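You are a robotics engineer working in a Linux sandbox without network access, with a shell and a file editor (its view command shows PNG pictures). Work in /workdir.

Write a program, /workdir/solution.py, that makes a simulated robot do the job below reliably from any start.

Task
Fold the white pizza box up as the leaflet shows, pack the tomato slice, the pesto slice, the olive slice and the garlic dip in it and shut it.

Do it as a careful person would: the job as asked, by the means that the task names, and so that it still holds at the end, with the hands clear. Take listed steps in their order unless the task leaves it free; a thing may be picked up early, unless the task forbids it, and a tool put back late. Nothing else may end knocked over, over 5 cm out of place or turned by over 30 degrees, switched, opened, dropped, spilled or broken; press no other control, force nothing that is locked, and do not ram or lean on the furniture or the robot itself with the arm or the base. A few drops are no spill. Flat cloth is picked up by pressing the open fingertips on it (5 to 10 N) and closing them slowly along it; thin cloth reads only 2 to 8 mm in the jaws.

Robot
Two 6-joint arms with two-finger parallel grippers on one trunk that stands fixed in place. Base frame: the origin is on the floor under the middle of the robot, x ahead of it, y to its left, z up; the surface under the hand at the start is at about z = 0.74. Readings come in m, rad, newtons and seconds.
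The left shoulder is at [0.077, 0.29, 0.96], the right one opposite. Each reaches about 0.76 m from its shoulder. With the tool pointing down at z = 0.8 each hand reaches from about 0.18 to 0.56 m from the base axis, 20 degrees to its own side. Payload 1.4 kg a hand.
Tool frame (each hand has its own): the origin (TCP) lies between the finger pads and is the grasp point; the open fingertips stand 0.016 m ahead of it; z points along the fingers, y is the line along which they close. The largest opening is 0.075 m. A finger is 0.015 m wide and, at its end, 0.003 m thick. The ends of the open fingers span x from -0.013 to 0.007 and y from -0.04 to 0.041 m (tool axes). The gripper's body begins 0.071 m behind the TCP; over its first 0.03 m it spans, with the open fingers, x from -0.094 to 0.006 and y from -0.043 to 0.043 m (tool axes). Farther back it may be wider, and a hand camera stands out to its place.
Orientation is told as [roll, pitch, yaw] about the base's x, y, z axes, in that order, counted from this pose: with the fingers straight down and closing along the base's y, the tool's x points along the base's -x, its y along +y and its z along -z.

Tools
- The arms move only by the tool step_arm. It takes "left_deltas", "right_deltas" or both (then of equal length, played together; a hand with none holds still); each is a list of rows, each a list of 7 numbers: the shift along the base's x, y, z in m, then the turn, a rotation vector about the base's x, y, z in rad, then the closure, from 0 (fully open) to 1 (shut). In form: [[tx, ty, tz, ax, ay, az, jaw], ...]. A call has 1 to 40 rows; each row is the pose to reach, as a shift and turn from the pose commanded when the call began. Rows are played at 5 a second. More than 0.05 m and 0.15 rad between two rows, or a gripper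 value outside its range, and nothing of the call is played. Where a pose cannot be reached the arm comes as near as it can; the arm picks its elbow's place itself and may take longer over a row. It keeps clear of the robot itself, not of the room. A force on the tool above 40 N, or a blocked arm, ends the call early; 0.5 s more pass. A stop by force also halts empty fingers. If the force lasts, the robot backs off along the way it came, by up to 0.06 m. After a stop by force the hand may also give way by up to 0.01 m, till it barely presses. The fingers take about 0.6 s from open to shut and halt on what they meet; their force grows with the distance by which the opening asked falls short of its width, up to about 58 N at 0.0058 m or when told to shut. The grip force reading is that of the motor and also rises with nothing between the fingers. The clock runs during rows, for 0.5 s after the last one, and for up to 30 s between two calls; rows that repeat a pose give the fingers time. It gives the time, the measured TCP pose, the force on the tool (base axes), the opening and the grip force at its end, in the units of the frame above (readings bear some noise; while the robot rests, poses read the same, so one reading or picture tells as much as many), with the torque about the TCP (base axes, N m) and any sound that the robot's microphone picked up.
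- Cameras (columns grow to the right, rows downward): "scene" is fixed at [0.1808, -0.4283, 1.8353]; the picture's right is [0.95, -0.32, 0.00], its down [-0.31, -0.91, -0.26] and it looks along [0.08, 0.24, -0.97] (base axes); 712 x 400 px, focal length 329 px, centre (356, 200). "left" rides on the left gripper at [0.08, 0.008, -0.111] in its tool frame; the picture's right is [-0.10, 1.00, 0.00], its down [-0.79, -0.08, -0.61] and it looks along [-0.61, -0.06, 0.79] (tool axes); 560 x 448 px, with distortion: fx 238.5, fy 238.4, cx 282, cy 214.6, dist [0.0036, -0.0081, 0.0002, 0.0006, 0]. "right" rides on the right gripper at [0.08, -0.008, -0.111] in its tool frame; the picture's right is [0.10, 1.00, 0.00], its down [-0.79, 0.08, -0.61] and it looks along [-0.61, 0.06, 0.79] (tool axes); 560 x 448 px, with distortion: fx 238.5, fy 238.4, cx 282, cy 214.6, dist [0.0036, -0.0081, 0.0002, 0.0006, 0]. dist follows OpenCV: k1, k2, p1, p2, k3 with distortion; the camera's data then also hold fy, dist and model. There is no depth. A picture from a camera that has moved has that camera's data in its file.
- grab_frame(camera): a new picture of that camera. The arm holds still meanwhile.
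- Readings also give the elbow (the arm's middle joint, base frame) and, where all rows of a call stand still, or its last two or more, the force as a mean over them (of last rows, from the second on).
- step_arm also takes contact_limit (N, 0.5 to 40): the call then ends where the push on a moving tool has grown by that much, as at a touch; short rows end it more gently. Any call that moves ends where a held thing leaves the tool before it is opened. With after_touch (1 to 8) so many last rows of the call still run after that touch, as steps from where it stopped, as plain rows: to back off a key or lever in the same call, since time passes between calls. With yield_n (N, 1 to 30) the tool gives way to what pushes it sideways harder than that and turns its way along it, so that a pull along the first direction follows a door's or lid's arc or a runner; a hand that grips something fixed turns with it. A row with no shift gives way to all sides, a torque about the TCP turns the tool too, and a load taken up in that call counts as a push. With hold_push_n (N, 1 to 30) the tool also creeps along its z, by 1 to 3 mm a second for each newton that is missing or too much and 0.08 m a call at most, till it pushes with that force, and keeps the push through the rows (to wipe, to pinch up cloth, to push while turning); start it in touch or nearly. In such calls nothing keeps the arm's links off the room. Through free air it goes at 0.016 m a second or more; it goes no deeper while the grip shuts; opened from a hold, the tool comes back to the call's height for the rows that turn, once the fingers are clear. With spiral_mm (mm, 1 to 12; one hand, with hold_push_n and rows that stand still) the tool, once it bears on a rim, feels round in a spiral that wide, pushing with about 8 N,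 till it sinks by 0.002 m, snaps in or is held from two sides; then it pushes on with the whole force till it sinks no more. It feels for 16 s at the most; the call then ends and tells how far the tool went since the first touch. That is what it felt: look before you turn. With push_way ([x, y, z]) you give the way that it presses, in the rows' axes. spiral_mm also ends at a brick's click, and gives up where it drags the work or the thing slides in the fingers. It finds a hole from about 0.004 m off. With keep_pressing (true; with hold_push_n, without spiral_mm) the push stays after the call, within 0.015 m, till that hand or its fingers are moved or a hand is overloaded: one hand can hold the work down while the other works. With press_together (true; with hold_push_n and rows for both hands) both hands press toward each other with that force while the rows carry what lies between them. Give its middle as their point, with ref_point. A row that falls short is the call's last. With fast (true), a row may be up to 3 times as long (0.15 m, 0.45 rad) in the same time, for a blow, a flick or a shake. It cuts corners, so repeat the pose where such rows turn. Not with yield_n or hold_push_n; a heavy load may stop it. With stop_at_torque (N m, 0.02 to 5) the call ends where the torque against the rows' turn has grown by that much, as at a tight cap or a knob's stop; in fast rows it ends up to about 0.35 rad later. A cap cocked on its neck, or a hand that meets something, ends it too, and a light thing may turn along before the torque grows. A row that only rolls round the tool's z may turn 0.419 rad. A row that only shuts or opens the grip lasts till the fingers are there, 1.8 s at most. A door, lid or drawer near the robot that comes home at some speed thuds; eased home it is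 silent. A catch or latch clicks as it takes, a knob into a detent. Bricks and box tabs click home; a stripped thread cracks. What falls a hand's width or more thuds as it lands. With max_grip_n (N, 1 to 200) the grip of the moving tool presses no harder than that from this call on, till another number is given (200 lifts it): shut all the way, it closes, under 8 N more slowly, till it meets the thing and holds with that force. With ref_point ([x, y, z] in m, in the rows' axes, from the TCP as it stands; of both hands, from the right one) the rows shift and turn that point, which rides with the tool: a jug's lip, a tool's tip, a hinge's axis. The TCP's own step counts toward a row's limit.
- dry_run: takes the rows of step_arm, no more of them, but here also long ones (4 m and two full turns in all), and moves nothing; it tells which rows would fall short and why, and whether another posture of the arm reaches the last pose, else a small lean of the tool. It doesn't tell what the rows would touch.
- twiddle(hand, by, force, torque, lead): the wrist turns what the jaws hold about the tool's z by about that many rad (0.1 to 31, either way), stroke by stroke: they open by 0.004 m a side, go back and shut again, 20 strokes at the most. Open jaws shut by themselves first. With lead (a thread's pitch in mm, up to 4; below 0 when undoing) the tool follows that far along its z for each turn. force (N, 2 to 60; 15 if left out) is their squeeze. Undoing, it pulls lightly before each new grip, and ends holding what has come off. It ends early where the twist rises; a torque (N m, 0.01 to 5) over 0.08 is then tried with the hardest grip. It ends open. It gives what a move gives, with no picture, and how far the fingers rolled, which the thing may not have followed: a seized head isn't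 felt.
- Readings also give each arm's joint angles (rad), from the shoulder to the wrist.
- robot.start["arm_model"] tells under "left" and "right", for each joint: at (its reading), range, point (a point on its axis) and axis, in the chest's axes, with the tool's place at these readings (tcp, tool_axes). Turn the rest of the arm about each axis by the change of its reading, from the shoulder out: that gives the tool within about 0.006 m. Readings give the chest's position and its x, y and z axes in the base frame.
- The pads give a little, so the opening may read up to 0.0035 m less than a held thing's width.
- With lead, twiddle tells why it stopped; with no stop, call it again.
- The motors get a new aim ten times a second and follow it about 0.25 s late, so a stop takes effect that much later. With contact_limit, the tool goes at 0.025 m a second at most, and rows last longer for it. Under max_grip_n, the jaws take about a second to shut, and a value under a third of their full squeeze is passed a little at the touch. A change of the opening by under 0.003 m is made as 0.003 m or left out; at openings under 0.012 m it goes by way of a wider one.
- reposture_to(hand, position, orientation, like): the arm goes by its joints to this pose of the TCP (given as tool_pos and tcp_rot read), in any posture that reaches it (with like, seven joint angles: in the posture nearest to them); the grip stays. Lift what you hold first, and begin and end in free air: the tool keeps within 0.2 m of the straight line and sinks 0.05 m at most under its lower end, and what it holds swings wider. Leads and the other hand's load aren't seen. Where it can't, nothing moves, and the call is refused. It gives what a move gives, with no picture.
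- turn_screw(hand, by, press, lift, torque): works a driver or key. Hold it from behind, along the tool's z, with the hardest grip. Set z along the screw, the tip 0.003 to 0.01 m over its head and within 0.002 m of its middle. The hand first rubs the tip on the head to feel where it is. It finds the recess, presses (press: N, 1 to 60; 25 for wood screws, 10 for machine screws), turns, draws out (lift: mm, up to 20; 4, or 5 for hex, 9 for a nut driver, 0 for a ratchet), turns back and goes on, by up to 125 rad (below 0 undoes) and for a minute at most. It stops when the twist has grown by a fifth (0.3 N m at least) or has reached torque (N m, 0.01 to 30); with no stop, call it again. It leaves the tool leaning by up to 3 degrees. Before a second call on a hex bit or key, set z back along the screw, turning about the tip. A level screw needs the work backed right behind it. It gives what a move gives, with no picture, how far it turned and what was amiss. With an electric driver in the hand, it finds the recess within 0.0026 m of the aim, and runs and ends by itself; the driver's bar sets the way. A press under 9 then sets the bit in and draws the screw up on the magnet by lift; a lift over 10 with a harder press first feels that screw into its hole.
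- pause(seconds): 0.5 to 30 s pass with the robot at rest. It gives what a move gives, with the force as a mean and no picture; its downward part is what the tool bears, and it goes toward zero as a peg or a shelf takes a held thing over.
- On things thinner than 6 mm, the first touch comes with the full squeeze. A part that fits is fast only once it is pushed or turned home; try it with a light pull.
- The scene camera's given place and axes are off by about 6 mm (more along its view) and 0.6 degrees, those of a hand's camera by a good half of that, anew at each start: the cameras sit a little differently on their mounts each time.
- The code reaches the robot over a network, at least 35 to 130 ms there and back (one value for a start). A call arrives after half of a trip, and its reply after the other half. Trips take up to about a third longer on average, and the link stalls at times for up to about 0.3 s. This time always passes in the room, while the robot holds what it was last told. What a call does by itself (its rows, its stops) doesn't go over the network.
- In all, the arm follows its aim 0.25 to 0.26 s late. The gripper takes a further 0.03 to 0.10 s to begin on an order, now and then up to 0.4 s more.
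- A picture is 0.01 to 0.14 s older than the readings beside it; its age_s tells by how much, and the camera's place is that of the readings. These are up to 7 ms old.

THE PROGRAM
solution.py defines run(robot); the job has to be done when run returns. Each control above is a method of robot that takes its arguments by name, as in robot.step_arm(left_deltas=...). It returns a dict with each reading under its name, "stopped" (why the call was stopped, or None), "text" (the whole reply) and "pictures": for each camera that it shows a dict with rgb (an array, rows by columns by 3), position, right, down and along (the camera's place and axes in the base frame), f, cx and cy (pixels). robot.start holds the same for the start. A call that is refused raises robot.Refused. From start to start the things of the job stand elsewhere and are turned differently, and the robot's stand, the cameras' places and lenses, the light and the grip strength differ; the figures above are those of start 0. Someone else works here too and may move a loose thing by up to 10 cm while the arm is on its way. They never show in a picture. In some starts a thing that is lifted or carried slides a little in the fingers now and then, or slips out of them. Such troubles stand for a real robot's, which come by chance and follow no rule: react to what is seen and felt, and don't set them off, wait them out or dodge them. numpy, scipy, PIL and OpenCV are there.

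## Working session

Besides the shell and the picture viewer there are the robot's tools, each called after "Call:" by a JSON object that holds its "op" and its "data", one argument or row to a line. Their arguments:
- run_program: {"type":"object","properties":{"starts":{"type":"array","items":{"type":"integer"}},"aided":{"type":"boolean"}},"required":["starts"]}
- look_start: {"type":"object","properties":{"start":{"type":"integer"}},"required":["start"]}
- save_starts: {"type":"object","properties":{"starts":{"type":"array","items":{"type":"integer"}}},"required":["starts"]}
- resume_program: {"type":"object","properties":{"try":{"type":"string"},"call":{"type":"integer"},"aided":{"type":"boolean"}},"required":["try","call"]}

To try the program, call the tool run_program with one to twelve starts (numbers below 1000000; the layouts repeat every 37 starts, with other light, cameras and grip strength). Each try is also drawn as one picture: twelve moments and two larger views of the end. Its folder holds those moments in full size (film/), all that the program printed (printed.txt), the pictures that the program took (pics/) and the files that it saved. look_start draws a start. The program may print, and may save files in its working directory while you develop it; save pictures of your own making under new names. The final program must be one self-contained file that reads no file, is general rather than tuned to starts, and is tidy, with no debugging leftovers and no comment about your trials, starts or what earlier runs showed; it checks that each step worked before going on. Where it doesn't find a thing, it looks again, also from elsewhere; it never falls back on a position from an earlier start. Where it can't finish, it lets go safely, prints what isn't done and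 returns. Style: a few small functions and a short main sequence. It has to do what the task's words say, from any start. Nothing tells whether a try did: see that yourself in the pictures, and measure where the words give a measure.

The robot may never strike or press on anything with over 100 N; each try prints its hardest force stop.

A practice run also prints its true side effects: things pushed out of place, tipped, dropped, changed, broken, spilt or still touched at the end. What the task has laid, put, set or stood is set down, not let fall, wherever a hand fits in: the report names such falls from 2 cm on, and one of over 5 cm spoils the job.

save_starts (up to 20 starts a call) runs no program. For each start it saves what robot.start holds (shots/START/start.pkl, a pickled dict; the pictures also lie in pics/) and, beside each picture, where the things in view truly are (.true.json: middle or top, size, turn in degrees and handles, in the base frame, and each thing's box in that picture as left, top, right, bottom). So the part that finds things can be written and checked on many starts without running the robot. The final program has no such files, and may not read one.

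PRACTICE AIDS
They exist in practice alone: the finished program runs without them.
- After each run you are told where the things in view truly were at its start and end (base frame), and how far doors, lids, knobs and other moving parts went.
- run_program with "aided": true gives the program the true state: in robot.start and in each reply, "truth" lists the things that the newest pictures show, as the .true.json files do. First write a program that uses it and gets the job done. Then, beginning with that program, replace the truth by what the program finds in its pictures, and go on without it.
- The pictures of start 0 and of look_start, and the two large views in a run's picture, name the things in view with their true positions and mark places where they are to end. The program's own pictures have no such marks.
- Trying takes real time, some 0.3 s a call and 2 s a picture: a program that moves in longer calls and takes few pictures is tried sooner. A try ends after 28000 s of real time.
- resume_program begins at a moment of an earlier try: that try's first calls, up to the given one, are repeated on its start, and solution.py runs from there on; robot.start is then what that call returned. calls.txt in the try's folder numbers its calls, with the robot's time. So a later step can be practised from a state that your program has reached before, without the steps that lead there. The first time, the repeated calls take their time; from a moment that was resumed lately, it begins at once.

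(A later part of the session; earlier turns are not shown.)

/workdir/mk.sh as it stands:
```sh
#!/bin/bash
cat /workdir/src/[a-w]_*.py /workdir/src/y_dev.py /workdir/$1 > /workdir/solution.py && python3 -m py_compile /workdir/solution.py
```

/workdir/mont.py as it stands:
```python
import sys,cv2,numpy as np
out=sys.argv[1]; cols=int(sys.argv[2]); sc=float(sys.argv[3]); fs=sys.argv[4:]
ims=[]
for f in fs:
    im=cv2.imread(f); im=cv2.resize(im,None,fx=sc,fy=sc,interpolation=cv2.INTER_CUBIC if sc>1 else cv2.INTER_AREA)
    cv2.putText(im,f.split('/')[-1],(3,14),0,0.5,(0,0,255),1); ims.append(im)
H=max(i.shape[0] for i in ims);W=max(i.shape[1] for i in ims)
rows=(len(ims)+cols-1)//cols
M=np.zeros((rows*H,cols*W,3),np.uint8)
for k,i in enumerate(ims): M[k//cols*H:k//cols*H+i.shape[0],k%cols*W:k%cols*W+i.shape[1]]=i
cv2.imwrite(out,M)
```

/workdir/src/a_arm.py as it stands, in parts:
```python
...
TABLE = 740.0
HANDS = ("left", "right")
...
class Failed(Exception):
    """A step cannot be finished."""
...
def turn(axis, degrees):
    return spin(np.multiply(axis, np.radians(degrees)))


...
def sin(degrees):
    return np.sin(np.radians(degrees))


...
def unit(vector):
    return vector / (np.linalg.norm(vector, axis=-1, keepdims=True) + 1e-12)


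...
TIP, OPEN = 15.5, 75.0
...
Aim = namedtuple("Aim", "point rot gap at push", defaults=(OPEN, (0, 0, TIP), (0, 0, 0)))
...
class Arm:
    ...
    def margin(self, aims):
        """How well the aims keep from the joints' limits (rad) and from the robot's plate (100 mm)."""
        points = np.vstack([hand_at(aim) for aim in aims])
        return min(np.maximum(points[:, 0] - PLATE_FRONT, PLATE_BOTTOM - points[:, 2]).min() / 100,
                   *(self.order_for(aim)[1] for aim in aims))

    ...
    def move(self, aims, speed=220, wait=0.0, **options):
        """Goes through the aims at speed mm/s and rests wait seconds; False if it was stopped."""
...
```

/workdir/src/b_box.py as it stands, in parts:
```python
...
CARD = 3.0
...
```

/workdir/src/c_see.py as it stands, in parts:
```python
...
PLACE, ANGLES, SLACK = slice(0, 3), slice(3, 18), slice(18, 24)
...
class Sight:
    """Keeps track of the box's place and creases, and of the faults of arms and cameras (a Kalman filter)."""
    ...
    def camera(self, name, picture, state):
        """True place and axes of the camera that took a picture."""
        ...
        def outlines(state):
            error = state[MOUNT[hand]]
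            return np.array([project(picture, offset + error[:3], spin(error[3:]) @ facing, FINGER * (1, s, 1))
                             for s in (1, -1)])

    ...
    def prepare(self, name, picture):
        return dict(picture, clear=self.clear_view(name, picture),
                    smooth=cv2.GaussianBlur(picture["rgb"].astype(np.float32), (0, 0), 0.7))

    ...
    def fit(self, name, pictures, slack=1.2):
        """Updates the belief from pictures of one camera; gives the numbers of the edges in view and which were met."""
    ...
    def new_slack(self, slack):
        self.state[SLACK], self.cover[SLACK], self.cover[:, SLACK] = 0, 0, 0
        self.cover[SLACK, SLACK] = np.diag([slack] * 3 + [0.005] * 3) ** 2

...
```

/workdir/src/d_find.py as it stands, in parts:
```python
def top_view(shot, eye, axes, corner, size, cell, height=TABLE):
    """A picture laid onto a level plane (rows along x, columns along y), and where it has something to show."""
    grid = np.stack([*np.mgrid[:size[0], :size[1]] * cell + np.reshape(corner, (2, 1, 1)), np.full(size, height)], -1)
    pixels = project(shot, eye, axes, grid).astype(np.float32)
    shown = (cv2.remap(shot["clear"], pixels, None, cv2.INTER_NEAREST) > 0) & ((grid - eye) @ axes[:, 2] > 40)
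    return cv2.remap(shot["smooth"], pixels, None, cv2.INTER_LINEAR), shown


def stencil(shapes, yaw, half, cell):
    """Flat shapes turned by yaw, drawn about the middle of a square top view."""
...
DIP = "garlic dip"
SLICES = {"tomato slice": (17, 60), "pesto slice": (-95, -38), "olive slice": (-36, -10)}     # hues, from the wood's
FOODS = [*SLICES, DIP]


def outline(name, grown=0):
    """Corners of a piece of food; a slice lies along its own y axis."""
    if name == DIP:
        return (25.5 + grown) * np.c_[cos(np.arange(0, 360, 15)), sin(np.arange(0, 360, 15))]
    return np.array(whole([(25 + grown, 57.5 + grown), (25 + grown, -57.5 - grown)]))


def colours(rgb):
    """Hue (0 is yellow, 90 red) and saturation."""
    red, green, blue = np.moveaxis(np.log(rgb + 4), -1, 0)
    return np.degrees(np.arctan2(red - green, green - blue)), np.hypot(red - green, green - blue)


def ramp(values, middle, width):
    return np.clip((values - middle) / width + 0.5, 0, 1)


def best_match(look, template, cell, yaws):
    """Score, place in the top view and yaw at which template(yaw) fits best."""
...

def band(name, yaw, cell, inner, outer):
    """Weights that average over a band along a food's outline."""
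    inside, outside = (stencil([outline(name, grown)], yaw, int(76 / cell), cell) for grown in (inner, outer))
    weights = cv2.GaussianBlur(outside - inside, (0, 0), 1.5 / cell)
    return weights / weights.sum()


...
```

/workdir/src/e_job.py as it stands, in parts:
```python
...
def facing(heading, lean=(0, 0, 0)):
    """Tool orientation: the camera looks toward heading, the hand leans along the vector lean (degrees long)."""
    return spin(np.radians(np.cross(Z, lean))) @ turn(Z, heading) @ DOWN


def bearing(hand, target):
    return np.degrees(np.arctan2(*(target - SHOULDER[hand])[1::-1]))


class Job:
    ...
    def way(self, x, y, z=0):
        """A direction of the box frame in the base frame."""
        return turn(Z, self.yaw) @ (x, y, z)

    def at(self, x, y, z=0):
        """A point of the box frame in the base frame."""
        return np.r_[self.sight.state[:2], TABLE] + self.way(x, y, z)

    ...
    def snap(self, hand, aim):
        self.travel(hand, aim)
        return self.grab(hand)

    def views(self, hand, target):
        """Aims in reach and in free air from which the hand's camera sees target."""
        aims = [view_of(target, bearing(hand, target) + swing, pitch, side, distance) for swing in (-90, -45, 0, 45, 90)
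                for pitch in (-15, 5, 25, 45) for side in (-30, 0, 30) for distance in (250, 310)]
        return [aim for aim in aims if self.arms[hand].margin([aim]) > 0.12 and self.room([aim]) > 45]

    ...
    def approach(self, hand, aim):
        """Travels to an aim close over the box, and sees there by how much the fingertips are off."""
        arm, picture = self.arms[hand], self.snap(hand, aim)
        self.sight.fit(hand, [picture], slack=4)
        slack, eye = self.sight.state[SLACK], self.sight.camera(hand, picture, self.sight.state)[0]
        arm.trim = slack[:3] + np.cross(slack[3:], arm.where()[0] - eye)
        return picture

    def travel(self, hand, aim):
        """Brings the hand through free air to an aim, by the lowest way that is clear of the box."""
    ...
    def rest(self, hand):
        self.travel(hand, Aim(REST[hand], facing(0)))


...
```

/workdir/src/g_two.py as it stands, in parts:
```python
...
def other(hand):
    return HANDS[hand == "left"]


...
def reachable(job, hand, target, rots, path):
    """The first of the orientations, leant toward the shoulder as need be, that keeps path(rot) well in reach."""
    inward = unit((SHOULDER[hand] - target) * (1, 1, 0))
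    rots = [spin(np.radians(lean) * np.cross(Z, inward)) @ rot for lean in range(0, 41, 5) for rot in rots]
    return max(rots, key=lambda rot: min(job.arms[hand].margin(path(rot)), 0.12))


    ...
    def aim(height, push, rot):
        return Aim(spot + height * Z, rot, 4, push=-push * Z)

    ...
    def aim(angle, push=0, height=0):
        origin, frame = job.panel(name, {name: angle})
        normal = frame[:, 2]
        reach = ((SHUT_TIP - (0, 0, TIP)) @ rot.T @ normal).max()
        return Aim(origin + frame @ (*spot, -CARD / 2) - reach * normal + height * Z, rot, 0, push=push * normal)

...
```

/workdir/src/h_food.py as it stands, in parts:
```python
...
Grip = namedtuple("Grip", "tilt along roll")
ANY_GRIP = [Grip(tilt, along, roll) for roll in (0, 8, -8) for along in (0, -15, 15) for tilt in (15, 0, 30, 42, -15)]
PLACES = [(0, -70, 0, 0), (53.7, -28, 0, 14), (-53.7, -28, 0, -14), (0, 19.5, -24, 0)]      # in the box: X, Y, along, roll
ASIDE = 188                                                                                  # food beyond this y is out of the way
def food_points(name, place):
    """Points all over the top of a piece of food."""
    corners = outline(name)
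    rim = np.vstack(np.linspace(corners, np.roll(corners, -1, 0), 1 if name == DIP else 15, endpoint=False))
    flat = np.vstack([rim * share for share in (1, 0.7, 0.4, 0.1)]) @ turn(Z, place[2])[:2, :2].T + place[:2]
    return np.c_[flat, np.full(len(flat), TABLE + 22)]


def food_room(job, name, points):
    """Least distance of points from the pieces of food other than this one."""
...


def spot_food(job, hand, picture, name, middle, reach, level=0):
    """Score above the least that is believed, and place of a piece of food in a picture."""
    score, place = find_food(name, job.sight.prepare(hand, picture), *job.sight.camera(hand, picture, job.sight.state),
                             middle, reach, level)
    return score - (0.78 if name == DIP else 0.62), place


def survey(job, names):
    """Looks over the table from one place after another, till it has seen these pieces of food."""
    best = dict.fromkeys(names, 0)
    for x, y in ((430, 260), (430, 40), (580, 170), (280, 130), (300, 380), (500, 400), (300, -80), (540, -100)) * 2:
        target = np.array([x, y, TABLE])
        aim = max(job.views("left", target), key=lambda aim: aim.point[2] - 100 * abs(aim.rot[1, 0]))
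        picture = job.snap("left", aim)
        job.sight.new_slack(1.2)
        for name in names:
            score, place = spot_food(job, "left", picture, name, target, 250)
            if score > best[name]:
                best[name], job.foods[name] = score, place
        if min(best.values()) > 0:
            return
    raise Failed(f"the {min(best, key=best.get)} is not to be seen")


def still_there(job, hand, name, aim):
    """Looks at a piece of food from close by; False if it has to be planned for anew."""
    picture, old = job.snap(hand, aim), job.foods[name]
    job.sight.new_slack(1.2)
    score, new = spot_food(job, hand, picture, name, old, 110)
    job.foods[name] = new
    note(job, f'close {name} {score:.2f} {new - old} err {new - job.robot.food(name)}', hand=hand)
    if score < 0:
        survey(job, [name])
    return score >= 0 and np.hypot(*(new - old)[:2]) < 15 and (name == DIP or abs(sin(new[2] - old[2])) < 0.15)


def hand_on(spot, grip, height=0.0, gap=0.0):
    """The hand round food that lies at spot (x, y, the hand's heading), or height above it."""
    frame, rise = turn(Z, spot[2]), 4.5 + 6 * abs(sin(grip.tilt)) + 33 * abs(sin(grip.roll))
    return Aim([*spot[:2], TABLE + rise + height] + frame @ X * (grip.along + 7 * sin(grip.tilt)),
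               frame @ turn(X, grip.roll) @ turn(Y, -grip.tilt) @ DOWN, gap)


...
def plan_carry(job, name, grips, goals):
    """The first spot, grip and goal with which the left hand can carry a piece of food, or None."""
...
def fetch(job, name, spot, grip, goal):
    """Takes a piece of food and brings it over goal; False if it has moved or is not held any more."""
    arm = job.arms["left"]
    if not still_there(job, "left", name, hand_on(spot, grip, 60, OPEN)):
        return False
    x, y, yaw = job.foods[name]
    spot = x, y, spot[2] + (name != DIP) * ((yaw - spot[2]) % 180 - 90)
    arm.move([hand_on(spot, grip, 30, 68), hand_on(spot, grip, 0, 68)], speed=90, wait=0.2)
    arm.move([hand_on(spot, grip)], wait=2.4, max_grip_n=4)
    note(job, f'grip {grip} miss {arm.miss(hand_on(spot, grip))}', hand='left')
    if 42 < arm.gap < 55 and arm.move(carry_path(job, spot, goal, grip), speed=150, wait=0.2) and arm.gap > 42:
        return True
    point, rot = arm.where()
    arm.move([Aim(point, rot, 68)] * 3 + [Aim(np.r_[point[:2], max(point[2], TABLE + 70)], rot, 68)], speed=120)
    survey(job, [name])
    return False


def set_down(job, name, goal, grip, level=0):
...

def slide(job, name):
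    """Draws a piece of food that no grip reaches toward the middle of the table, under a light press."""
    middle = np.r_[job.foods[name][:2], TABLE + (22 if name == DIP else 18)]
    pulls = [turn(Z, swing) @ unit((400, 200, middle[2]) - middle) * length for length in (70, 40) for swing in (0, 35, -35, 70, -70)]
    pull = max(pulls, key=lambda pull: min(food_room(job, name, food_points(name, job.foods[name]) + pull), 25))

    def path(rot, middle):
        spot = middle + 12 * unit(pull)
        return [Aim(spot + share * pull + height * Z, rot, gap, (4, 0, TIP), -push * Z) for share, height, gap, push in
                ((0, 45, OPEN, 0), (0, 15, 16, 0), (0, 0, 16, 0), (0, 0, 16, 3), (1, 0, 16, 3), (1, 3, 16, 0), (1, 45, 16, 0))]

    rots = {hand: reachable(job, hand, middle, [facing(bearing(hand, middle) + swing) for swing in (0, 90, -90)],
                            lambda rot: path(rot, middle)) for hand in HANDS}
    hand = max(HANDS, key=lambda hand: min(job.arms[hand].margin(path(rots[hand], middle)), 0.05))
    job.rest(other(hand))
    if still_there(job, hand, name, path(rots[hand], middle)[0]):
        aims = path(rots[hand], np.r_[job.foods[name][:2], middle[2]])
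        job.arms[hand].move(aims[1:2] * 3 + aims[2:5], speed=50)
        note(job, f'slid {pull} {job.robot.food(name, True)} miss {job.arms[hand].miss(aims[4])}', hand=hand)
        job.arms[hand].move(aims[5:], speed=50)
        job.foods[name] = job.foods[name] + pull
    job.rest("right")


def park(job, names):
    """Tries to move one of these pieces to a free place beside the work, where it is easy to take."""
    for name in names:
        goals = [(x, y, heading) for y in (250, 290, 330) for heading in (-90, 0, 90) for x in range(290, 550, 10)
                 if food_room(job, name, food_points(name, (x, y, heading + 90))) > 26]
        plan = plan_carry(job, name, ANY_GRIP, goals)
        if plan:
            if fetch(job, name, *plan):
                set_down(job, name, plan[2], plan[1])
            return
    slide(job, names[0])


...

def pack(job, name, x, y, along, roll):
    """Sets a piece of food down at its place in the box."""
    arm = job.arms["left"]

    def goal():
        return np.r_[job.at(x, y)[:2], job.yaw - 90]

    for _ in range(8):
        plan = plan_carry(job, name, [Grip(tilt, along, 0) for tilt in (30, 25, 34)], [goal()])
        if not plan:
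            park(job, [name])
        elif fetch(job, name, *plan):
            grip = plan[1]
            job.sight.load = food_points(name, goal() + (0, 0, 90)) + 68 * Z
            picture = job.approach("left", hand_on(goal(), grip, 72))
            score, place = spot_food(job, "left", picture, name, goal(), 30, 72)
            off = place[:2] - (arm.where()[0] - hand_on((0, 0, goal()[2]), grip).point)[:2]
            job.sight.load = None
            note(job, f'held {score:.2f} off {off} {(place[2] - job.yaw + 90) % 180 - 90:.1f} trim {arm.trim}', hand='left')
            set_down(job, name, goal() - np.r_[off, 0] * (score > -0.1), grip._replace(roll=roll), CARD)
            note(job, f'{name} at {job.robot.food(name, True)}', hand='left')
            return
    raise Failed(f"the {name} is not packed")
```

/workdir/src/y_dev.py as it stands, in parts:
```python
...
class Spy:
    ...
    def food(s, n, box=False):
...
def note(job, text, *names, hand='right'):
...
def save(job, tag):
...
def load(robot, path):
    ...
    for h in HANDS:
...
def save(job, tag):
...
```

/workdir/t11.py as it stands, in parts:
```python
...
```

View /workdir/v/a.png

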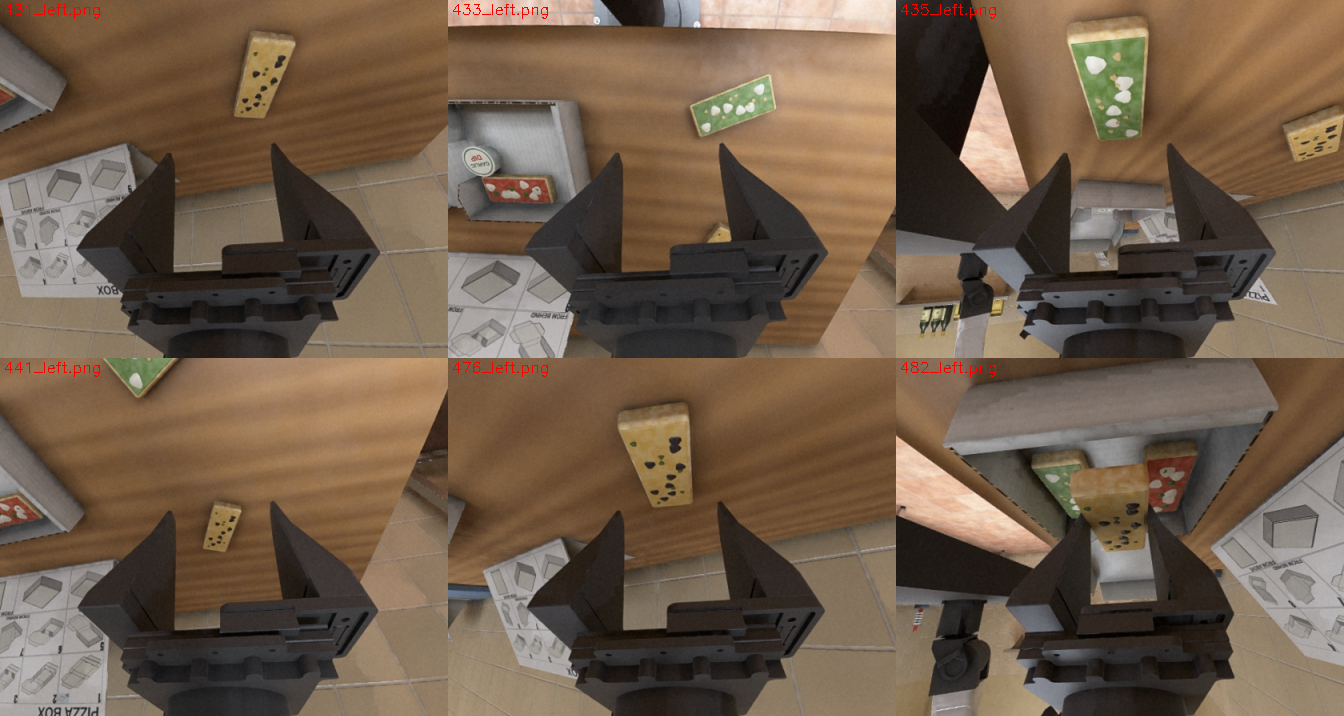

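```bash
cd /workdir; python3 - <<'E'
p='/workdir/src/d_find.py'; s=open(p).read()
i=s.index("def band(")
s=s[:i]+'''def band(inside, outside, yaw, cell):
    """Weights that average over the band between two outlines."""
    weights = cv2.GaussianBlur(np.subtract(*(stencil([shape], yaw, int(100 / cell), cell) for shape in (outside, inside))),
                               (0, 0), 1.5 / cell)
    return weights / weights.sum()


def find_food(name, shot, eye, axes, middle, reach, level=0):
    """How well (up to about 1) a piece of food is matched within reach of middle, and its place (x, y, yaw)."""
    cell, corner = 1.5 if reach < 150 else 3, np.subtract(middle[:2], reach + 70)
    view, shown = top_view(shot, eye, axes, corner, (int(2 * (reach + 70) / cell),) * 2, cell, TABLE + level + HEIGHT[name])
    hue, rich = colours(view)

    def ring(inner, outer, yaw=0):
        return band(outline(name, inner), outline(name, outer), yaw, cell)

    if name == DIP:
        light = view.sum(2)
        white = (1 - ramp(rich, 0.2, 0.1)) * ramp(light, 0.4 * np.percentile(shot["smooth"].sum(2), 97), 30) * shown
        dark = np.clip(1 - light / (cv2.morphologyEx(light, cv2.MORPH_CLOSE, np.ones((5, 5))) + 10), 0, 0.25) * 4
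        look = (cv2.filter2D(np.float32(white), -1, ring(-25, -1) - ring(3, 12))
                + cv2.filter2D(np.float32(dark * white), -1, 1.5 * (ring(-5, -3) - ring(-9, 3))))
        score, x, y, yaw = best_match(look, lambda yaw: np.ones((1, 1)), cell, [0])
        return score, np.r_[corner + (x, y), yaw]
    hues, richness = colours(shot["smooth"][::4, ::4])
    hue -= np.median(np.r_[hues[(richness > 0.3) & (abs(hues - 35) < 11)], 35])
    look = ramp(hue, SLICES[name][0], 8) * (1 - ramp(hue, SLICES[name][1], 8)) * ramp(rich, 0.25, 0.12) * shown
    rim = -1 if name == "olive slice" else -2.5
    _, x, y, yaw = best_match(look, lambda yaw: ring(rim - 12, rim, yaw) - ring(rim + 1, rim + 9, yaw), cell, range(0, 180, 6))
    below = (eye[:2] - corner - (x, y)) @ turn(Z, yaw)[:2, :2]
    sink = HEIGHT[name] / (eye[2] - TABLE - level) * (name == "olive slice")      # its sides may look like its top

    def shape(grown):
        top = outline(name, grown)
        return cv2.convexHull(np.float32([*top, *(top + (below - top) * sink)]))[:, 0]

    score, x, y, yaw = best_match(look, lambda yaw: ring(rim - 12, rim, yaw) - band(shape(rim + 1), shape(rim + 9), yaw, cell),
                                  cell, yaw + np.arange(-5, 6))
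    return score, np.r_[corner + (x, y), yaw]
'''
s=s.replace("FOODS = [*SLICES, DIP]\n","FOODS = [*SLICES, DIP]\nHEIGHT = dict(zip(FOODS, (18, 18, 18, 22)))\n")
open(p,'w').write(s)
E
cat runs/063_start8/pics/482_left.json | head -c 600; ls runs/063_start8/pics | grep true | head -3; python3 t11.py
```

```text
{"position": [0.3854, 0.0681, 0.8916], "right": [0.9963, -0.0706, 0.0494], "down": [-0.073, -0.3888, 0.9184], "along": [-0.0457, -0.9186, -0.3926], "f": 238.5, "cx": 282.0, "cy": 214.6, "fy": 238.4, "dist": [0.0036, -0.0081, 0.0002, 0.0006, 0], "model": "radial", "age_s": 0.026} 0 | 0.43/11 0.49/10 0.44 X  0.57 X  | 0.71/11 0.42/9  0.83/14 1.01/7  | 0.72/8  0.03 X  0.36/10 0.84/14
 1 | 0.71/13 0.14/13 0.76/16 0.65 X  | 0.48/2  0.56/3  0.60/4  0.89/3  | 0.71/14 0.50/32 0.43 X  0.62 X 
 2 | 0.68/16 0.66/16 0.28/12 0.95/16 | 0.69/5  0.76/8  0.34/3  0.98/9  | 0.78/19 0.04 X  0.66/26 0.86/43
 3 | 0.51 X  0.50/7  0.19 X  0.98/5  | 0.76/10 0.48/12 0.90/22 0.80/12 | 0.62/7  0.56/13 0.91/12 0.73 X 
 4 | 0.58/14 0.47/22 0.54/15 0.81/19 | 0.72/10 0.67/7  0.84/6  0.99/7  | 0.28/7  0.64/24 0.21 X  0.96/17
 5 | 0.71/8  0.72/8  0.90/9  0.96/9  | 0.74/23 0.66/16 0.15 X  0.54 X  | 0.72/9  0.69/13 0.13 X  0.50 X 
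 6 | 0.70/22 0.75/23 0.80/24 1.00/23 | 0.42/19 0.25/14 0.45/24 1.22/11 | 0.78/6  0.16/30 0.15 X  1.00/12
 7 | 0.69/21 0.65/19 0.75/25 1.00/20 | 0.64/42 0.77/24 0.74/40 0.49 X  | 0.75/22 0.32/30 0.70/26 1.22/24
 8 | 0.60/2  0.56/0  0.35/7  0.54 X  | 0.77/9  0.27/14 0.52/7  0.84/7  | 0.20 X  0.72/9  0.42/26 0.96/20
 9 | 0.66/13 0.56/12 0.80/9  1.00/10 | 0.20 X  0.62/6  0.32 X  0.83/21 | 0.66/16 0.42/34 0.25 X  0.93/27
10 | 0.77/8  0.73/8  0.55/9  0.80/8  | 0.56/28 0.76/20 0.87/38 1.38/18 | 0.69/4  0.69/8  0.87/5  1.20/8 
11 | 0.47 X  0.60/2  0.84/4  0.99/2  | 0.76/19 0.83/15 0.84/11 0.80/28 | 0.00 X  0.30/44 0.78/22 0.69 X 
12 | 0.72/8  0.61/8  0.78/10 0.99/9  | 0.41 X  0.75/37 0.70 X  0.63 X  | 0.73/20 0.34/28 0.77/29 0.86/36
13 | 0.70/13 0.39/15 0.64/14 1.00/13 | 0.72/7  0.68/12 0.61/3  0.62/26 | 0.79/35 0.73 X  0.19 X  0.71 X 
14 | 0.67/2  0.53/4  0.81/6  0.94/3  | 0.44 X  0.33/16 0.51/24 0.59 X  | 0.69/14 0.01 X  0.62 X  0.96/14
15 | 0.70/4  0.69/3  0.85/5  1.01/3  | 0.65/24 0.03 X  0.74/31 0.83/26 | 0.01 X  0.77/6  0.94/15 0.85/14
16 | 0.58/16 0.58/19 0.86/16 0.86/17 | 0.70/6  0.75/2  0.87/9  0.78/11 | 0.44 X  0.67/17 0.59/18 0.64 X 
17 | 0.67/0  0.64/0  0.32 X  0.81/1  | 0.72/4  0.76/9  0.67/13 1.03/7  | 0.60/11 0.40/30 0.54/25 0.52 X 
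18 | 0.70/7  0.71/7  0.28/8  1.01/7  | 0.71/6  0.73/4  0.90/6  0.97/16 | 0.62/28 0.03 X  0.04 X  0.97/24
19 | 0.71/12 0.68/10 0.84/10 0.59 X  | 0.74/13 0.69/8  0.55/19 0.90/2  | 0.50/27 0.60/21 0.36 X  0.97/20
16.884816884994507
```

```bash
cd /workdir; cat > t14.py <<'E'
from t7 import *
import json,sys
from PIL import Image
np.set_printoptions(precision=1,suppress=True,linewidth=170)
c=pickle.load(open('runs/063_start8/ck_packed.pkl','rb')); S=Sight(None); S.state[:]=c['state']; S.mount=c['mount']; S.state[SLACK]=0
T={'tomato slice':(366,359,42),'pesto slice':(314,171,22),'olive slice':(558,223,63),DIP:(426,245,0)}
IN={'tomato slice':(430,-129,0),'pesto slice':(321,-126,4),'olive slice':(375,-75,0),DIP:(377,-174,0)}
def pic(f):
    p=json.load(open(f[:-3]+'json')); p['rgb']=np.array(Image.open(f).convert('RGB')); return p
for f in sorted(glob.glob('runs/063_start8/pics/*_left.png'))[-26:]:
    p=pic(f); shot=S.prepare('left',p); e,a=S.camera('left',p,S.state); row=f[-12:-9]
    for n in FOODS:
        for t,l in ((T[n],0),(IN[n],3)):
            sc,pl=find_food(n,shot,e,a,t,40,l)
            if sc>0.55+0.15*(n==DIP): row+=' | %s%d %.2f %s'%(n[:3],l,sc,pl-t)
    print(row)
p=pic('runs/063_start8/pics/482_left.png'); print(find_food('olive slice',S.prepare('left',p),*S.camera('left',p,S.state),(383,-87),30,72), S.state[:3])
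E
python3 t14.py
```

```text
394 | gar0 1.14 [5.5 2.  0. ]
396 | oli0 0.77 [3.7 4.3 0. ]
398 | tom0 0.75 [3.9 2.  1. ] | pes0 0.76 [4.4 1.2 1. ]
400 | pes0 0.74 [5.7 1.3 1. ] | oli0 0.72 [6.2 4.  0. ] | gar0 1.16 [5.4 1.7 0. ]
405
411 | tom0 0.76 [5.2 0.4 1. ] | pes0 0.73 [ 5.7 -0.6  1. ] | oli0 0.66 [ 7.1  0.8 -1. ]
417
424
427 | oli0 0.75 [5.  1.8 0. ]
429 | tom3 0.78 [ 8.4 -0.3  1. ]
431 | oli0 0.77 [4.  4.2 0. ]
433 | tom3 0.78 [ 7.3 -1.6  1. ] | pes0 0.75 [-24.   50.8   1. ]
435 | pes0 0.75 [-22.1  50.1   1. ] | oli0 0.71 [7.7 3.2 0. ]
441 | oli0 0.77 [4.9 3.8 0. ]
443 | tom3 0.78 [ 9.1 -0.1  1. ]
445 | oli0 0.77 [3.8 4.2 0. ]
448 | tom3 0.78 [ 7.8 -1.1  1. ] | pes0 0.75 [-23.   50.5   1. ]
450 | pes0 0.76 [-21.6  50.3   1. ] | oli0 0.70 [5.5 3.5 0. ]
456 | oli0 0.77 [5.4 4.1 0. ]
458 | tom3 0.78 [ 8.2 -0.5  1. ]
461 | oli0 0.77 [3.5 4.1 0. ]
463 | tom3 0.78 [ 7.6 -1.6  1. ] | pes0 0.74 [-22.1  49.9   1. ]
465 | pes0 0.75 [-20.4  50.6   1. ] | oli0 0.69 [5.4 3.6 0. ]
470 | tom3 0.78 [8.2 0.8 1. ] | gar3 0.85 [7.5 2.5 0. ]
476 | oli0 0.74 [3.5 2.2 0. ]
482 | tom3 0.55 [11.3 -0.6  7. ] | oli3 0.57 [  7.3 -85.1  92. ]
(np.float32(0.46995097), array([385.4, -76. , 178. ])) [ 383.9 -103.2    0.9]
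```

```bash
cd /workdir; P=runs/063_start8/pics; python3 mont.py v/a.png 3 0.8 $P/405_left.png $P/417_left.png $P/470_left.png; cat >> t14.py <<'E'
for f,n,m in (('417','tomato slice',(438,-130)),('470','pesto slice',(330,-132))):
  p=pic(f'runs/063_start8/pics/{f}_left.png'); print(find_food(n,S.prepare('left',p),*S.camera('left',p,S.state),m,30,72))
E
python3 t14.py | tail -2
```

```text
(np.float32(0.60165364), array([ 438.6, -128.7,    1. ]))
(np.float32(0.5981994), array([ 331.9, -134.8,    4. ]))
```

View /workdir/v/a.png

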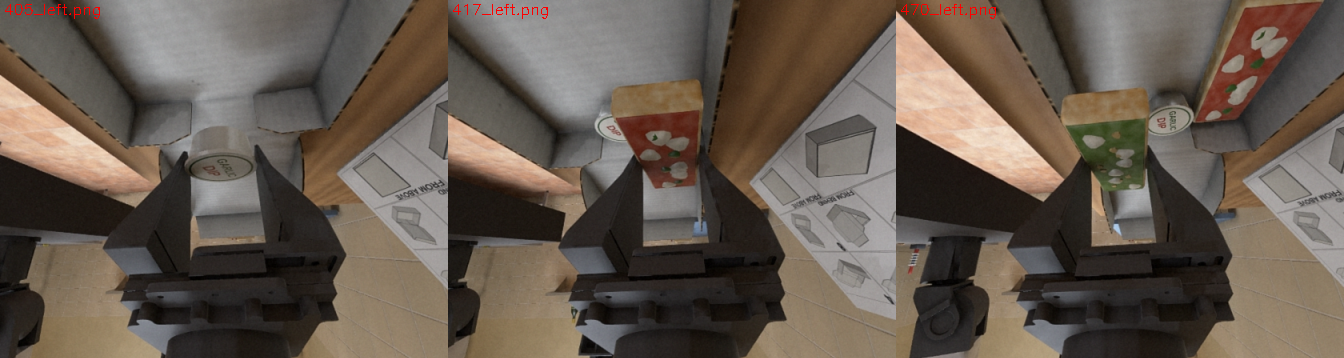

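```bash
cd /workdir; python3 - <<'E'
p='/workdir/src/h_food.py'; s=open(p).read()
i=s.index("def survey("); j=s.index("def still_there(")
s=s[:i]+'''def overhead(job, x, y):
    """A picture from the left hand, as steeply from above this place as the arm allows."""
    return job.snap("left", max(job.views("left", np.array([x, y, TABLE])), key=lambda aim: aim.point[2] - 30 * abs(aim.rot[1, 0])))


def survey(job, names):
    """Looks over the table from one place after another, till it has seen these pieces of food."""
    best = dict.fromkeys(names, 0)
    spots = [(430, 260), (430, 40), (580, 170), (280, 130), (300, 380), (500, 400), (300, -80), (540, -100)]
    for spot in [job.foods[name][:2] for name in names if name in job.foods] + spots + list(np.add(spots, 35)):
        picture = overhead(job, *spot)
        job.sight.new_slack(1.2)
        for name in names:
            score, place = spot_food(job, "left", picture, name, spot, 250)
            if score > best[name]:
                best[name], job.foods[name] = score, place
        if min(best.values()) > 0:
            return
    raise Failed(f"the {min(best, key=best.get)} is not to be seen")


'''+s[j:]
s=s.replace('''def spot_food(job, hand, picture, name''','''def spot_food(job, picture, name''').replace('''job.sight.prepare(hand, picture), *job.sight.camera(hand, picture, job.sight.state),''','''job.sight.prepare("left", picture), *job.sight.camera("left", picture, job.sight.state),''')
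s=s.replace('spot_food(job, "left", picture','spot_food(job, picture').replace('spot_food(job, hand, picture','spot_food(job, picture')
s=s.replace('def still_there(job, hand, name, aim)','def still_there(job, name, aim)').replace('job.snap(hand, aim), job.foods[name]','job.snap("left", aim), job.foods[name]').replace("job.robot.food(name)}', hand=hand)","job.robot.food(name)}', hand='left')")
s=s.replace('still_there(job, "left", name','still_there(job, name')
s=s.replace("42 < arm.gap < 55 and","34 < arm.gap < 55 and").replace("and arm.gap > 42:","and arm.gap > 34:").replace("max_grip_n=4)","max_grip_n=3.5)")
i=s.index("def slide("); j=s.index("def park(")
s=s[:i]+'''def slide_path(job, name, pull, rot, level=0):
    """Aims that draw a piece of food along by pull, under a light press of the fingertips."""
    spot = np.r_[job.foods[name][:2], TABLE + level + HEIGHT[name]] + 8 * unit(pull)
    return [Aim(spot + share * pull + height * Z, rot, 12, (4, 0, TIP), push * (0.3 * share * unit(pull) - Z)) for share, height, push in
            ((0, 55, 0), (0, 10, 0), (0, 0, 0), (0, 0, 3), (0, 0, 3), (1, 0, 3), (1, 0, 3), (1, 2, 0), (1, 55, 0))]


def draw_in(job, name):
    """Slides a piece of food that no grip reaches toward the middle of the table."""
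    middle = np.r_[job.foods[name][:2], TABLE]
    pulls = [turn(Z, swing) @ unit((400, 200, TABLE) - middle) * length for length in (70, 40) for swing in (0, 35, -35, 70, -70)]
    pull = max(pulls, key=lambda pull: min(food_room(job, name, food_points(name, job.foods[name]) + pull), 25))
    paths = {hand: slide_path(job, name, pull, reachable(job, hand, middle, [facing(bearing(hand, middle) + swing) for swing in (0, 90, -90)],
                                                         lambda rot: slide_path(job, name, pull, rot))) for hand in HANDS}
    hand = max(HANDS, key=lambda hand: min(job.arms[hand].margin(paths[hand]), 0.05))
    job.rest(other(hand))
    job.travel(hand, paths[hand][0])
    job.arms[hand].move(paths[hand][1:], speed=50)
    note(job, f'slid {pull} {job.robot.food(name) - job.foods[name]}', hand=hand)
    job.rest("right")
    survey(job, [name])


'''+s[j:]
s=s.replace("    slide(job, names[0])","    draw_in(job, names[0])")
i=s.index("def pack(")
s=s[:i]+'''def lies_in_place(job, name, x, y):
    """Looks whether a piece of food lies in the box, and slides it onto its place there if it is off."""
    for _ in range(3):
        picture = overhead(job, *job.at(x, y)[:2])
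        job.sight.fit("left", [picture])
        score, job.foods[name] = spot_food(job, picture, name, job.at(x, y), 45, CARD)
        pull = np.r_[job.at(x, y)[:2] - job.foods[name][:2], 0]
        note(job, f'in box {score:.2f} pull {pull} true {job.robot.food(name, True)}', hand='left')
        if score < -0.1:
            survey(job, [name])
            return False
        if abs(pull @ job.way(1, 0)) < 4.5 and abs(pull @ job.way(0, 1)) < 7:
            break
        path = slide_path(job, name, pull, facing(job.yaw - 90, job.way(-x / 4, 28)), CARD)
        job.travel("left", path[0])
        job.arms["left"].move(path[1:], speed=30)
    return True


def pack(job, name, x, y, along, roll):
    """Sets a piece of food down at its place in the box."""
    def goal():
        return np.r_[job.at(x - roll / 8, y)[:2], job.yaw - 90]

    for _ in range(8):
        plan = plan_carry(job, name, [Grip(tilt, along, 0) for tilt in (30, 25, 34)], [goal()])
        if not plan:
            park(job, [name])
        elif fetch(job, name, *plan):
            job.sight.load = food_points(name, goal() + (0, 0, 90)) + 68 * Z
            job.approach("left", hand_on(goal(), plan[1], 72))
            job.sight.load = None
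            set_down(job, name, goal(), plan[1]._replace(roll=roll), CARD)
            if lies_in_place(job, name, x, y):
                return
    raise Failed(f"the {name} is not packed")
'''
s=s.replace("PLACES = [(0, -70, 0, 0), (53.7, -28, 0, 14), (-53.7, -28, 0, -14), (0, 19.5, -24, 0)]","PLACES = [(0, -69, 0, 0), (55.5, -28, 0, 14), (-55.5, -28, 0, -14), (0, 19.5, -24, 0)]")
s=s.replace("(grip.along + 7 * sin(grip.tilt))","(grip.along + 2 * sin(grip.tilt))")
open(p,'w').write(s)
p='/workdir/src/e_job.py'; s=open(p).read()
s=s.replace("        return picture\n","")
open(p,'w').write(s)
E
cat > x2.py <<'E'
def run(robot):
    job=load(robot,'063_start8/ck_packed'); job.robot.pause(seconds=0.5)
    for name,place in list(zip([DIP,*SLICES],PLACES))[::-1]:
        lies_in_place(job,name,*place[:2])
    job.rest('left'); save(job,'packed2')
    for n in FOODS: print(n, job.robot.food(n,True))
E
./mk.sh x2.py
```

```text
(no output)
```

Call:
{"op": "resume_program", "data": {
  "try": "063_start8",
  "call": 427,
  "aided": true
}}

```text
start 8: the program ran to its end; ended at 1183 s after 21 calls; force stops 0; side effects: none; picture: runs/064_start8/film.png
truly, at the start (base frame, m): white pizza box middle [0.399, -0.154, 0.741], turned -171.0 degrees; tomato slice middle [0.366, 0.359, 0.749], turned 42.0 degrees; white pizza box inside top [0.399, -0.156, 0.743], turned -171.0 degrees; pesto slice middle [0.314, 0.171, 0.749], turned 22.0 degrees; olive slice middle [0.558, 0.223, 0.749], turned 63.0 degrees; garlic dip middle [0.426, 0.245, 0.751], turned -50.0 degrees; white pizza box right front ear middle [0.263, -0.052, 0.741], turned to -0.0 degrees (shut 90.0, open 0.0); white pizza box front wall middle [0.38, -0.032, 0.741], turned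 to -0.0 degrees (shut 90.0, open 0.0); white pizza box wall top middle [0.375, -0.003, 0.741], turned to -0.0 degrees (shut 90.0, open 0.0); white pizza box right side middle [0.282, -0.173, 0.741], turned to 0.0 degrees (shut 90.0, open 0.0); white pizza box inner wall middle [0.371, 0.026, 0.741], turned to -0.0 degrees (shut 90.0, open 0.0); white pizza box left front ear middle [0.497, -0.015, 0.741], turned to -0.0 degrees (shut 90.0, open 0.0); white pizza box left side middle [0.516, -0.136, 0.741], turned to 0.0 degrees (shut 90.0, open 0.0); white pizza box right back ear middle [0.302, -0.294, 0.741], turned to 0.0 degrees (shut 90.0, open 0.0); white pizza box back wall middle [0.418, -0.276, 0.741], turned to -0.0 degrees (shut 90.0, open 0.0); white pizza box left back ear middle [0.535, -0.257, 0.741], turned to 0.0 degrees (shut 90.0, open 0.0)
truly, at the end (base frame, m): white pizza box middle [0.376, -0.105, 0.741], turned -180.0 degrees; tomato slice middle [0.43, -0.129, 0.752], turned 0.0 degrees; white pizza box inside top [0.376, -0.107, 0.743], turned -180.0 degrees; pesto slice middle [0.32, -0.13, 0.752], turned 4.0 degrees; olive slice middle [0.376, -0.081, 0.752], turned 0.0 degrees; garlic dip middle [0.377, -0.174, 0.754], turned -79.0 degrees; white pizza box lid flap middle [0.379, -0.42, 0.843], turned to 80.2 degrees (shut 90.0, open 0.0); white pizza box right lid wing middle [0.29, -0.335, 0.812], turned to 87.5 degrees (shut 90.0, open 0.0); white pizza box lid middle [0.378, -0.338, 0.791], turned to -1.8 degrees (shut 90.0, open 0.0); white pizza box left lid wing middle [0.466, -0.334, 0.812], turned to 87.2 degrees (shut 90.0, open 0.0); white pizza box right back ear middle [0.315, -0.2, 0.768], turned to 87.4 degrees (shut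 90.0, open 0.0); white pizza box back wall middle [0.377, -0.227, 0.751], turned to 21.2 degrees (shut 90.0, open 0.0); white pizza box left back ear middle [0.44, -0.199, 0.768], turned to 87.7 degrees (shut 90.0, open 0.0); white pizza box right side middle [0.285, -0.106, 0.768], turned to 89.6 degrees (shut 90.0, open 0.0); white pizza box wall top middle [0.376, -0.012, 0.795], turned to 86.9 degrees (shut 90.0, open 0.0); white pizza box right front ear middle [0.313, -0.012, 0.768], turned to 89.6 degrees (shut 90.0, open 0.0)
truly, parts that move: white pizza box right front ear turns from 90 (shut) to 0 (open) degrees: -0 at the start, -0 to 89.6 on the way, 89.6 at the end; white pizza box front wall turns from 90 (shut) to 0 (open) degrees: -0 at the start, -0 to 89.5 on the way, 89.5 at the end; white pizza box wall top turns from 90 (shut) to 0 (open) degrees: -0 at the start, -0 to 87.4 on the way, 86.9 at the end; white pizza box right side turns from 90 (shut) to 0 (open) degrees: 0 at the start, 0 to 89.6 on the way, 89.6 at the end; white pizza box inner wall turns from 90 (shut) to 0 (open) degrees: -0 at the start, -0 to 92.3 on the way, 92.3 at the end; white pizza box left front ear turns from 90 (shut) to 0 (open) degrees: -0 at the start, -0 to -0 on the way, -0 at the end; white pizza box left side turns from 90 (shut) to 0 (open) degrees: 0 at the start, 0 to 89.2 on the way, 89.2 at the end; white pizza box right back ear turns from 90 (shut) to 0 (open) degrees: 0 at the start, 0 to 87.4 on the way, 87.4 at the end
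in box 0.11 pull [ 0.3 -7.1  0. ] true [-1. 30. 12.  0.  0.] | gap 74/0 F-1,0,0 box376,-105,0 
(resync [-2.7  1.  -1.3]) in box 0.19 pull [-0.2 -4.5  0. ] true [ 0. 24. 12.  0.  0.] | gap 73/0 F2,-1,1 box376,-105,0 
(resync [ 1.4 -0.9  3.1]) in box 0.14 pull [ 1.9 -8.2  0. ] true [-57. -21.  12.   4.   0.] | gap 73/0 F0,0,0 box376,-105,0 
(resync [-1.9  0.8 -2.9]) in box 0.15 pull [ 1.2 -3.8  0. ] true [-56. -25.  12.   4.   0.] | gap 75/0 F-1,0,0 box376,-105,0 
in box 0.16 pull [ 1.3 -3.2  0. ] true [ 54. -24.  12.   0.   0.] | gap 75/0 F-3,1,0 box376,-105,0 
in box -0.02 pull [-0.4 -0.7  0. ] true [  1. -69.  14. -79.   0.] | gap 75/0 F1,-1,0 box376,-105,0 
CHECKPOINT packed2 call 448
tomato slice [ 54. -24.  12.   0.   0.]
pesto slice [-56. -25.  12.   4.   0.]
olive slice [ 0. 24. 12.  0.  0.]
garlic dip [  1. -69.  14. -79.   0.]
```

```bash
cd /workdir; ls runs/050_start8 | grep -v fit_ | tr '\n' ' '; for r in runs/0{4[0-9],5[0-9],6[0-2]}_*; do echo "== $r $(ls $r | grep ck_ | tr '\n' ' ')"; done 2>/dev/null | grep ck_
```

```text
calls.txt ck_ears.pkl ck_front.pkl ck_shift.pkl film film.png pics printed.txt solution.py == runs/042_start8 ck_two.pkl 
== runs/046_start8 ck_two.pkl 
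== runs/047_start8 ck_three.pkl 
== runs/050_start8 ck_ears.pkl ck_front.pkl ck_shift.pkl 
== runs/051_start8 ck_front.pkl 
== runs/052_start8 ck_front.pkl ck_squeezed.pkl 
== runs/053_start8 ck_front.pkl ck_squeezed.pkl 
== runs/057_start8 ck_squeezed.pkl 
== runs/060_start8 ck_backears.pkl ck_front.pkl 
== runs/062_start8 ck_lid.pkl ck_tucked.pkl 
```

```bash
cd /workdir; for r in 047 050 060 061; do echo "== $r"; sed -n '/^def run(robot)/,$p' runs/${r}_start8/solution.py; done; cut -c1-150 runs/047_start8/printed.txt | head -24; echo; cut -c1-150 runs/050_start8/printed.txt | head -24; grep -l "'flap'" runs/06*/solution.py; grep -h -- '->' runs/061_start8/printed.txt | cut -c1-100
```

```text
== 047
def run(robot):
    job=load(robot,'046_start8/ck_two'); cheat(job)
    for k in range(3):
      for n,L,b in (('near side',53.5,155),('far side',53.5,155),('flap',45,128),('near wing',45,128),('far wing',45,128)):
        if job.sight.angle(n)>.6*b-5: continue
        try:
            nudge(job,n,L,job.sight.angle(n),b); job.look('right')
        except Failed as e: print(e)
      print(job.robot.angles())
    save(job,'three')
== 050
def run(robot):
    job=load(robot,'047_start8/ck_three'); cheat(job); job.look('right'); shift(job,np.array((385,-100,0.))); save(job,'shift')
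    fold_front_ears(job); print(job.robot.angles()); save(job,'ears')
    roll_front(job); print(job.robot.angles()); save(job,'front')
== 060
def run(robot):
    job=load(robot,'050_start8/ck_ears'); cheat(job)
    roll_front(job); job.rest('right'); job.look('left'); print(job.robot.angles()); save(job,'front')
    fold_back_ears(job); print(job.robot.angles()); save(job,'backears')
    raise_lid(job); print(job.robot.angles()); save(job,'lid')
== 061
def run(robot):
    job=load(robot,'060_start8/ck_backears'); cheat(job); job.look('right')
    raise_lid(job); job.look('right'); print(job.robot.angles()); save(job,'lid')
    shut_lid(job)
0 1 0 0.23 10.87 near side a=23 e [-0.3  0.4] due 68 | 27.5 gap 68/14 F-6,0,21 box371,-126,4 
      top 83/50 miss [-2. -0.  1.] | 84.3 gap 51/0 F-5,1,21 box372,-126,4 
0 1 0 0.22 10.87 far side a=23 e [0.4 1.6] due 68 | 27.9 gap 67/8 F5,0,18 box371,-126,4 
      top 81/50 miss [ 2.  1. -1.] | 80.6 gap 49/0 F4,0,17 box369,-126,4 
0 -1 0 0.51 10.87 flap a=34 e [-0.6  1.3] due 68 | 48.9 gap 60/1 F3,-2,19 box367,-127,4 
      top 128/16 miss [ 1. -0. -0.] | 151.2 gap 15/0 F2,-5,20 box367,-127,4 
0 1 0 0.25 10.87 near wing a=35 e [-0.9  1.5] due 68 | 50.5 gap 61/2 F-5,1,21 box366,-125,4 
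      top 128/17 miss [-3.  2.  2.] | 148.0 gap 17/0 F-3,1,19 box367,-125,4 
0 1 0 0.43 10.85 far wing a=35 e [0.1 1.9] due 68 | 51.2 gap 61/1 F5,0,22 box367,-125,4 
      top 128/17 miss [-1.  0. -2.] | 147.3 gap 17/0 F4,4,22 box367,-125,5 
{'flap': 87, 'far side': 44, 'far wing': 88, 'near side': 46, 'near wing': 88}
25 1 0 0.2 10.87 (resync [-2.3  1.8 -1.5]) near side a=34 e [-0.6  0.5] due 69 | 56.6 gap 60/0 F-4,-1,11 box365,-124,4 
      top 148/11 miss [-8. -1.  6.] | 142.7 gap 12/8 F-5,0,18 box366,-124,4 
0 -1 0 0.34 10.87 (resync [ 1.6 -1.5  2.4]) far side a=33 e [0.5 1.9] due 69 | 54.2 gap 60/1 F4,1,20 box369,-125,4 
   ! 237 stopped in row 19 (right hand): the held thing left the tool
      top 146/10 miss [21.  2. 12.] | 120.8 gap 10/2 F1,1,3 box363,-126,4 
{'wall top': 4, 'inner wall': 16, 'far side': 71, 'near side': 84}
25 1 0 0.2 10.87 (resync [-10.5  -3.2  -8.5]) near side a=54 e [-0.7  1.1] due 57 | 88.9 gap 52/1 F-5,-1,16 box347,-129,6 
      top 155/19 miss [-10.  -1.   5.] | 148.5 gap 20/7 F-5,-1,18 box348,-129,6 
0 -1 0 0.47 10.87 far side a=54 e [0.4 2.2] due 69 | 80.9 gap 60/0 F4,3,22 box349,-129,6 
      top 155/18 miss [4. 1. 3.] | 148.7 gap 19/8 F5,1,16 box344,-132,7 
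{'wall top': 4, 'inner wall': 16, 'far side': 88, 'far front ear': -12, 'far back ear': -13, 'near side': 88, 'near front ear': -13, 'near back ear': 
CHECKPOINT three call 257

0 -1 0 0.29 37.0 (resync [-2.9  0.5 -0.6]) take | 89.4 gap 2/50 F1,1,3 box343,-132,7 
CHECKPOINT shift call 264
-65 1 30 0.46 16.76 take | 90.4 gap 2/55 F0,0,1 box376,-103,0 
   see 269 left 174 90 err [8.7 1.7 0.3] {'far back ear': (-3, -10)}
far front ear miss [ 5.7 -0.8  1.8] trim [1.8 1.1 0.9] | 152.0 90.5 gap 0/44 F-2,2,1 box373,-104,0 
65 1 -30 0.55 33.16 take | 89.8 gap 2/54 F2,0,1 box373,-103,1 
near front ear miss [-5.4  0.5 -0.4] trim [1.5 0.4 0.2] | 149.9 89.3 gap 0/44 F0,1,1 box378,-106,0 
{'far side': 88, 'far front ear': 90, 'far back ear': -9, 'near side': 89, 'near wing': 88, 'near front ear': 89, 'near back ear': -13}
CHECKPOINT ears call 284
hold level -0.2 | gap 2/0 F1,1,22 box376,-105,0 
tilt 0 under | 0.3 3.8 16.2 88.5 90.2 89.1 gap 0/44 F-1,0,1 box376,-105,0 
0 gap 0 miss [-0. -4.  2.] | 45.4 13.4 30.3 88.5 90.2 89.1 gap 0/43 F2,2,-2 box376,-105,0 
6 gap 48 miss [ 1. -4.  3.] | 90.5 16.2 35.4 88.5 90.2 90.1 gap 48/0 F1,1,4 box376,-105,0 
12 gap 50 miss [ 1.  1. -4.] | 85.9 19.5 80.2 88.5 90.2 89.3 gap 49/1 F-3,1,3 box376,-105,0 
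18 gap 44 miss [ 1.  2. -5.] | 83.6 15.4 105.6 88.5 89.1 89.1 gap 43/2 F1,0,3 box376,-105,0 
24 gap 28 miss [-0. -0.  1.] | 90.5 16.2 130.1 88.5 90.1 90.1 gap 27/2 F-1,4,6 box376,-105,0 
30 gap 8 miss [-1. -1.  7.] | 90.6 46.4 126.7 89.1 90.0 90.0 gap 11/32 F-2,5,9 box376,-105,0 
shut | 90.6 56.6 122.7 89.3 90.0 90.0 gap 8/57 F2,2,8 box376,-105,0 
off | 51.2 27.0 71.3 88.5 88.8 88.9 gap 28/0 F1,-2,0 box376,-106,0 
{'front wall': 51, 'wall top': 27, 'inner wall': 71, 'flap': 87, 'far side': 88, 'far front ear': 89, 'near side': 89, 'near wing': 88, 'near front ea
CHECKPOINT front call 300
runs/060_start8/solution.py
runs/061_start8/solution.py
runs/062_start8/solution.py
runs/063_start8/solution.py
runs/064_start8/solution.py
```

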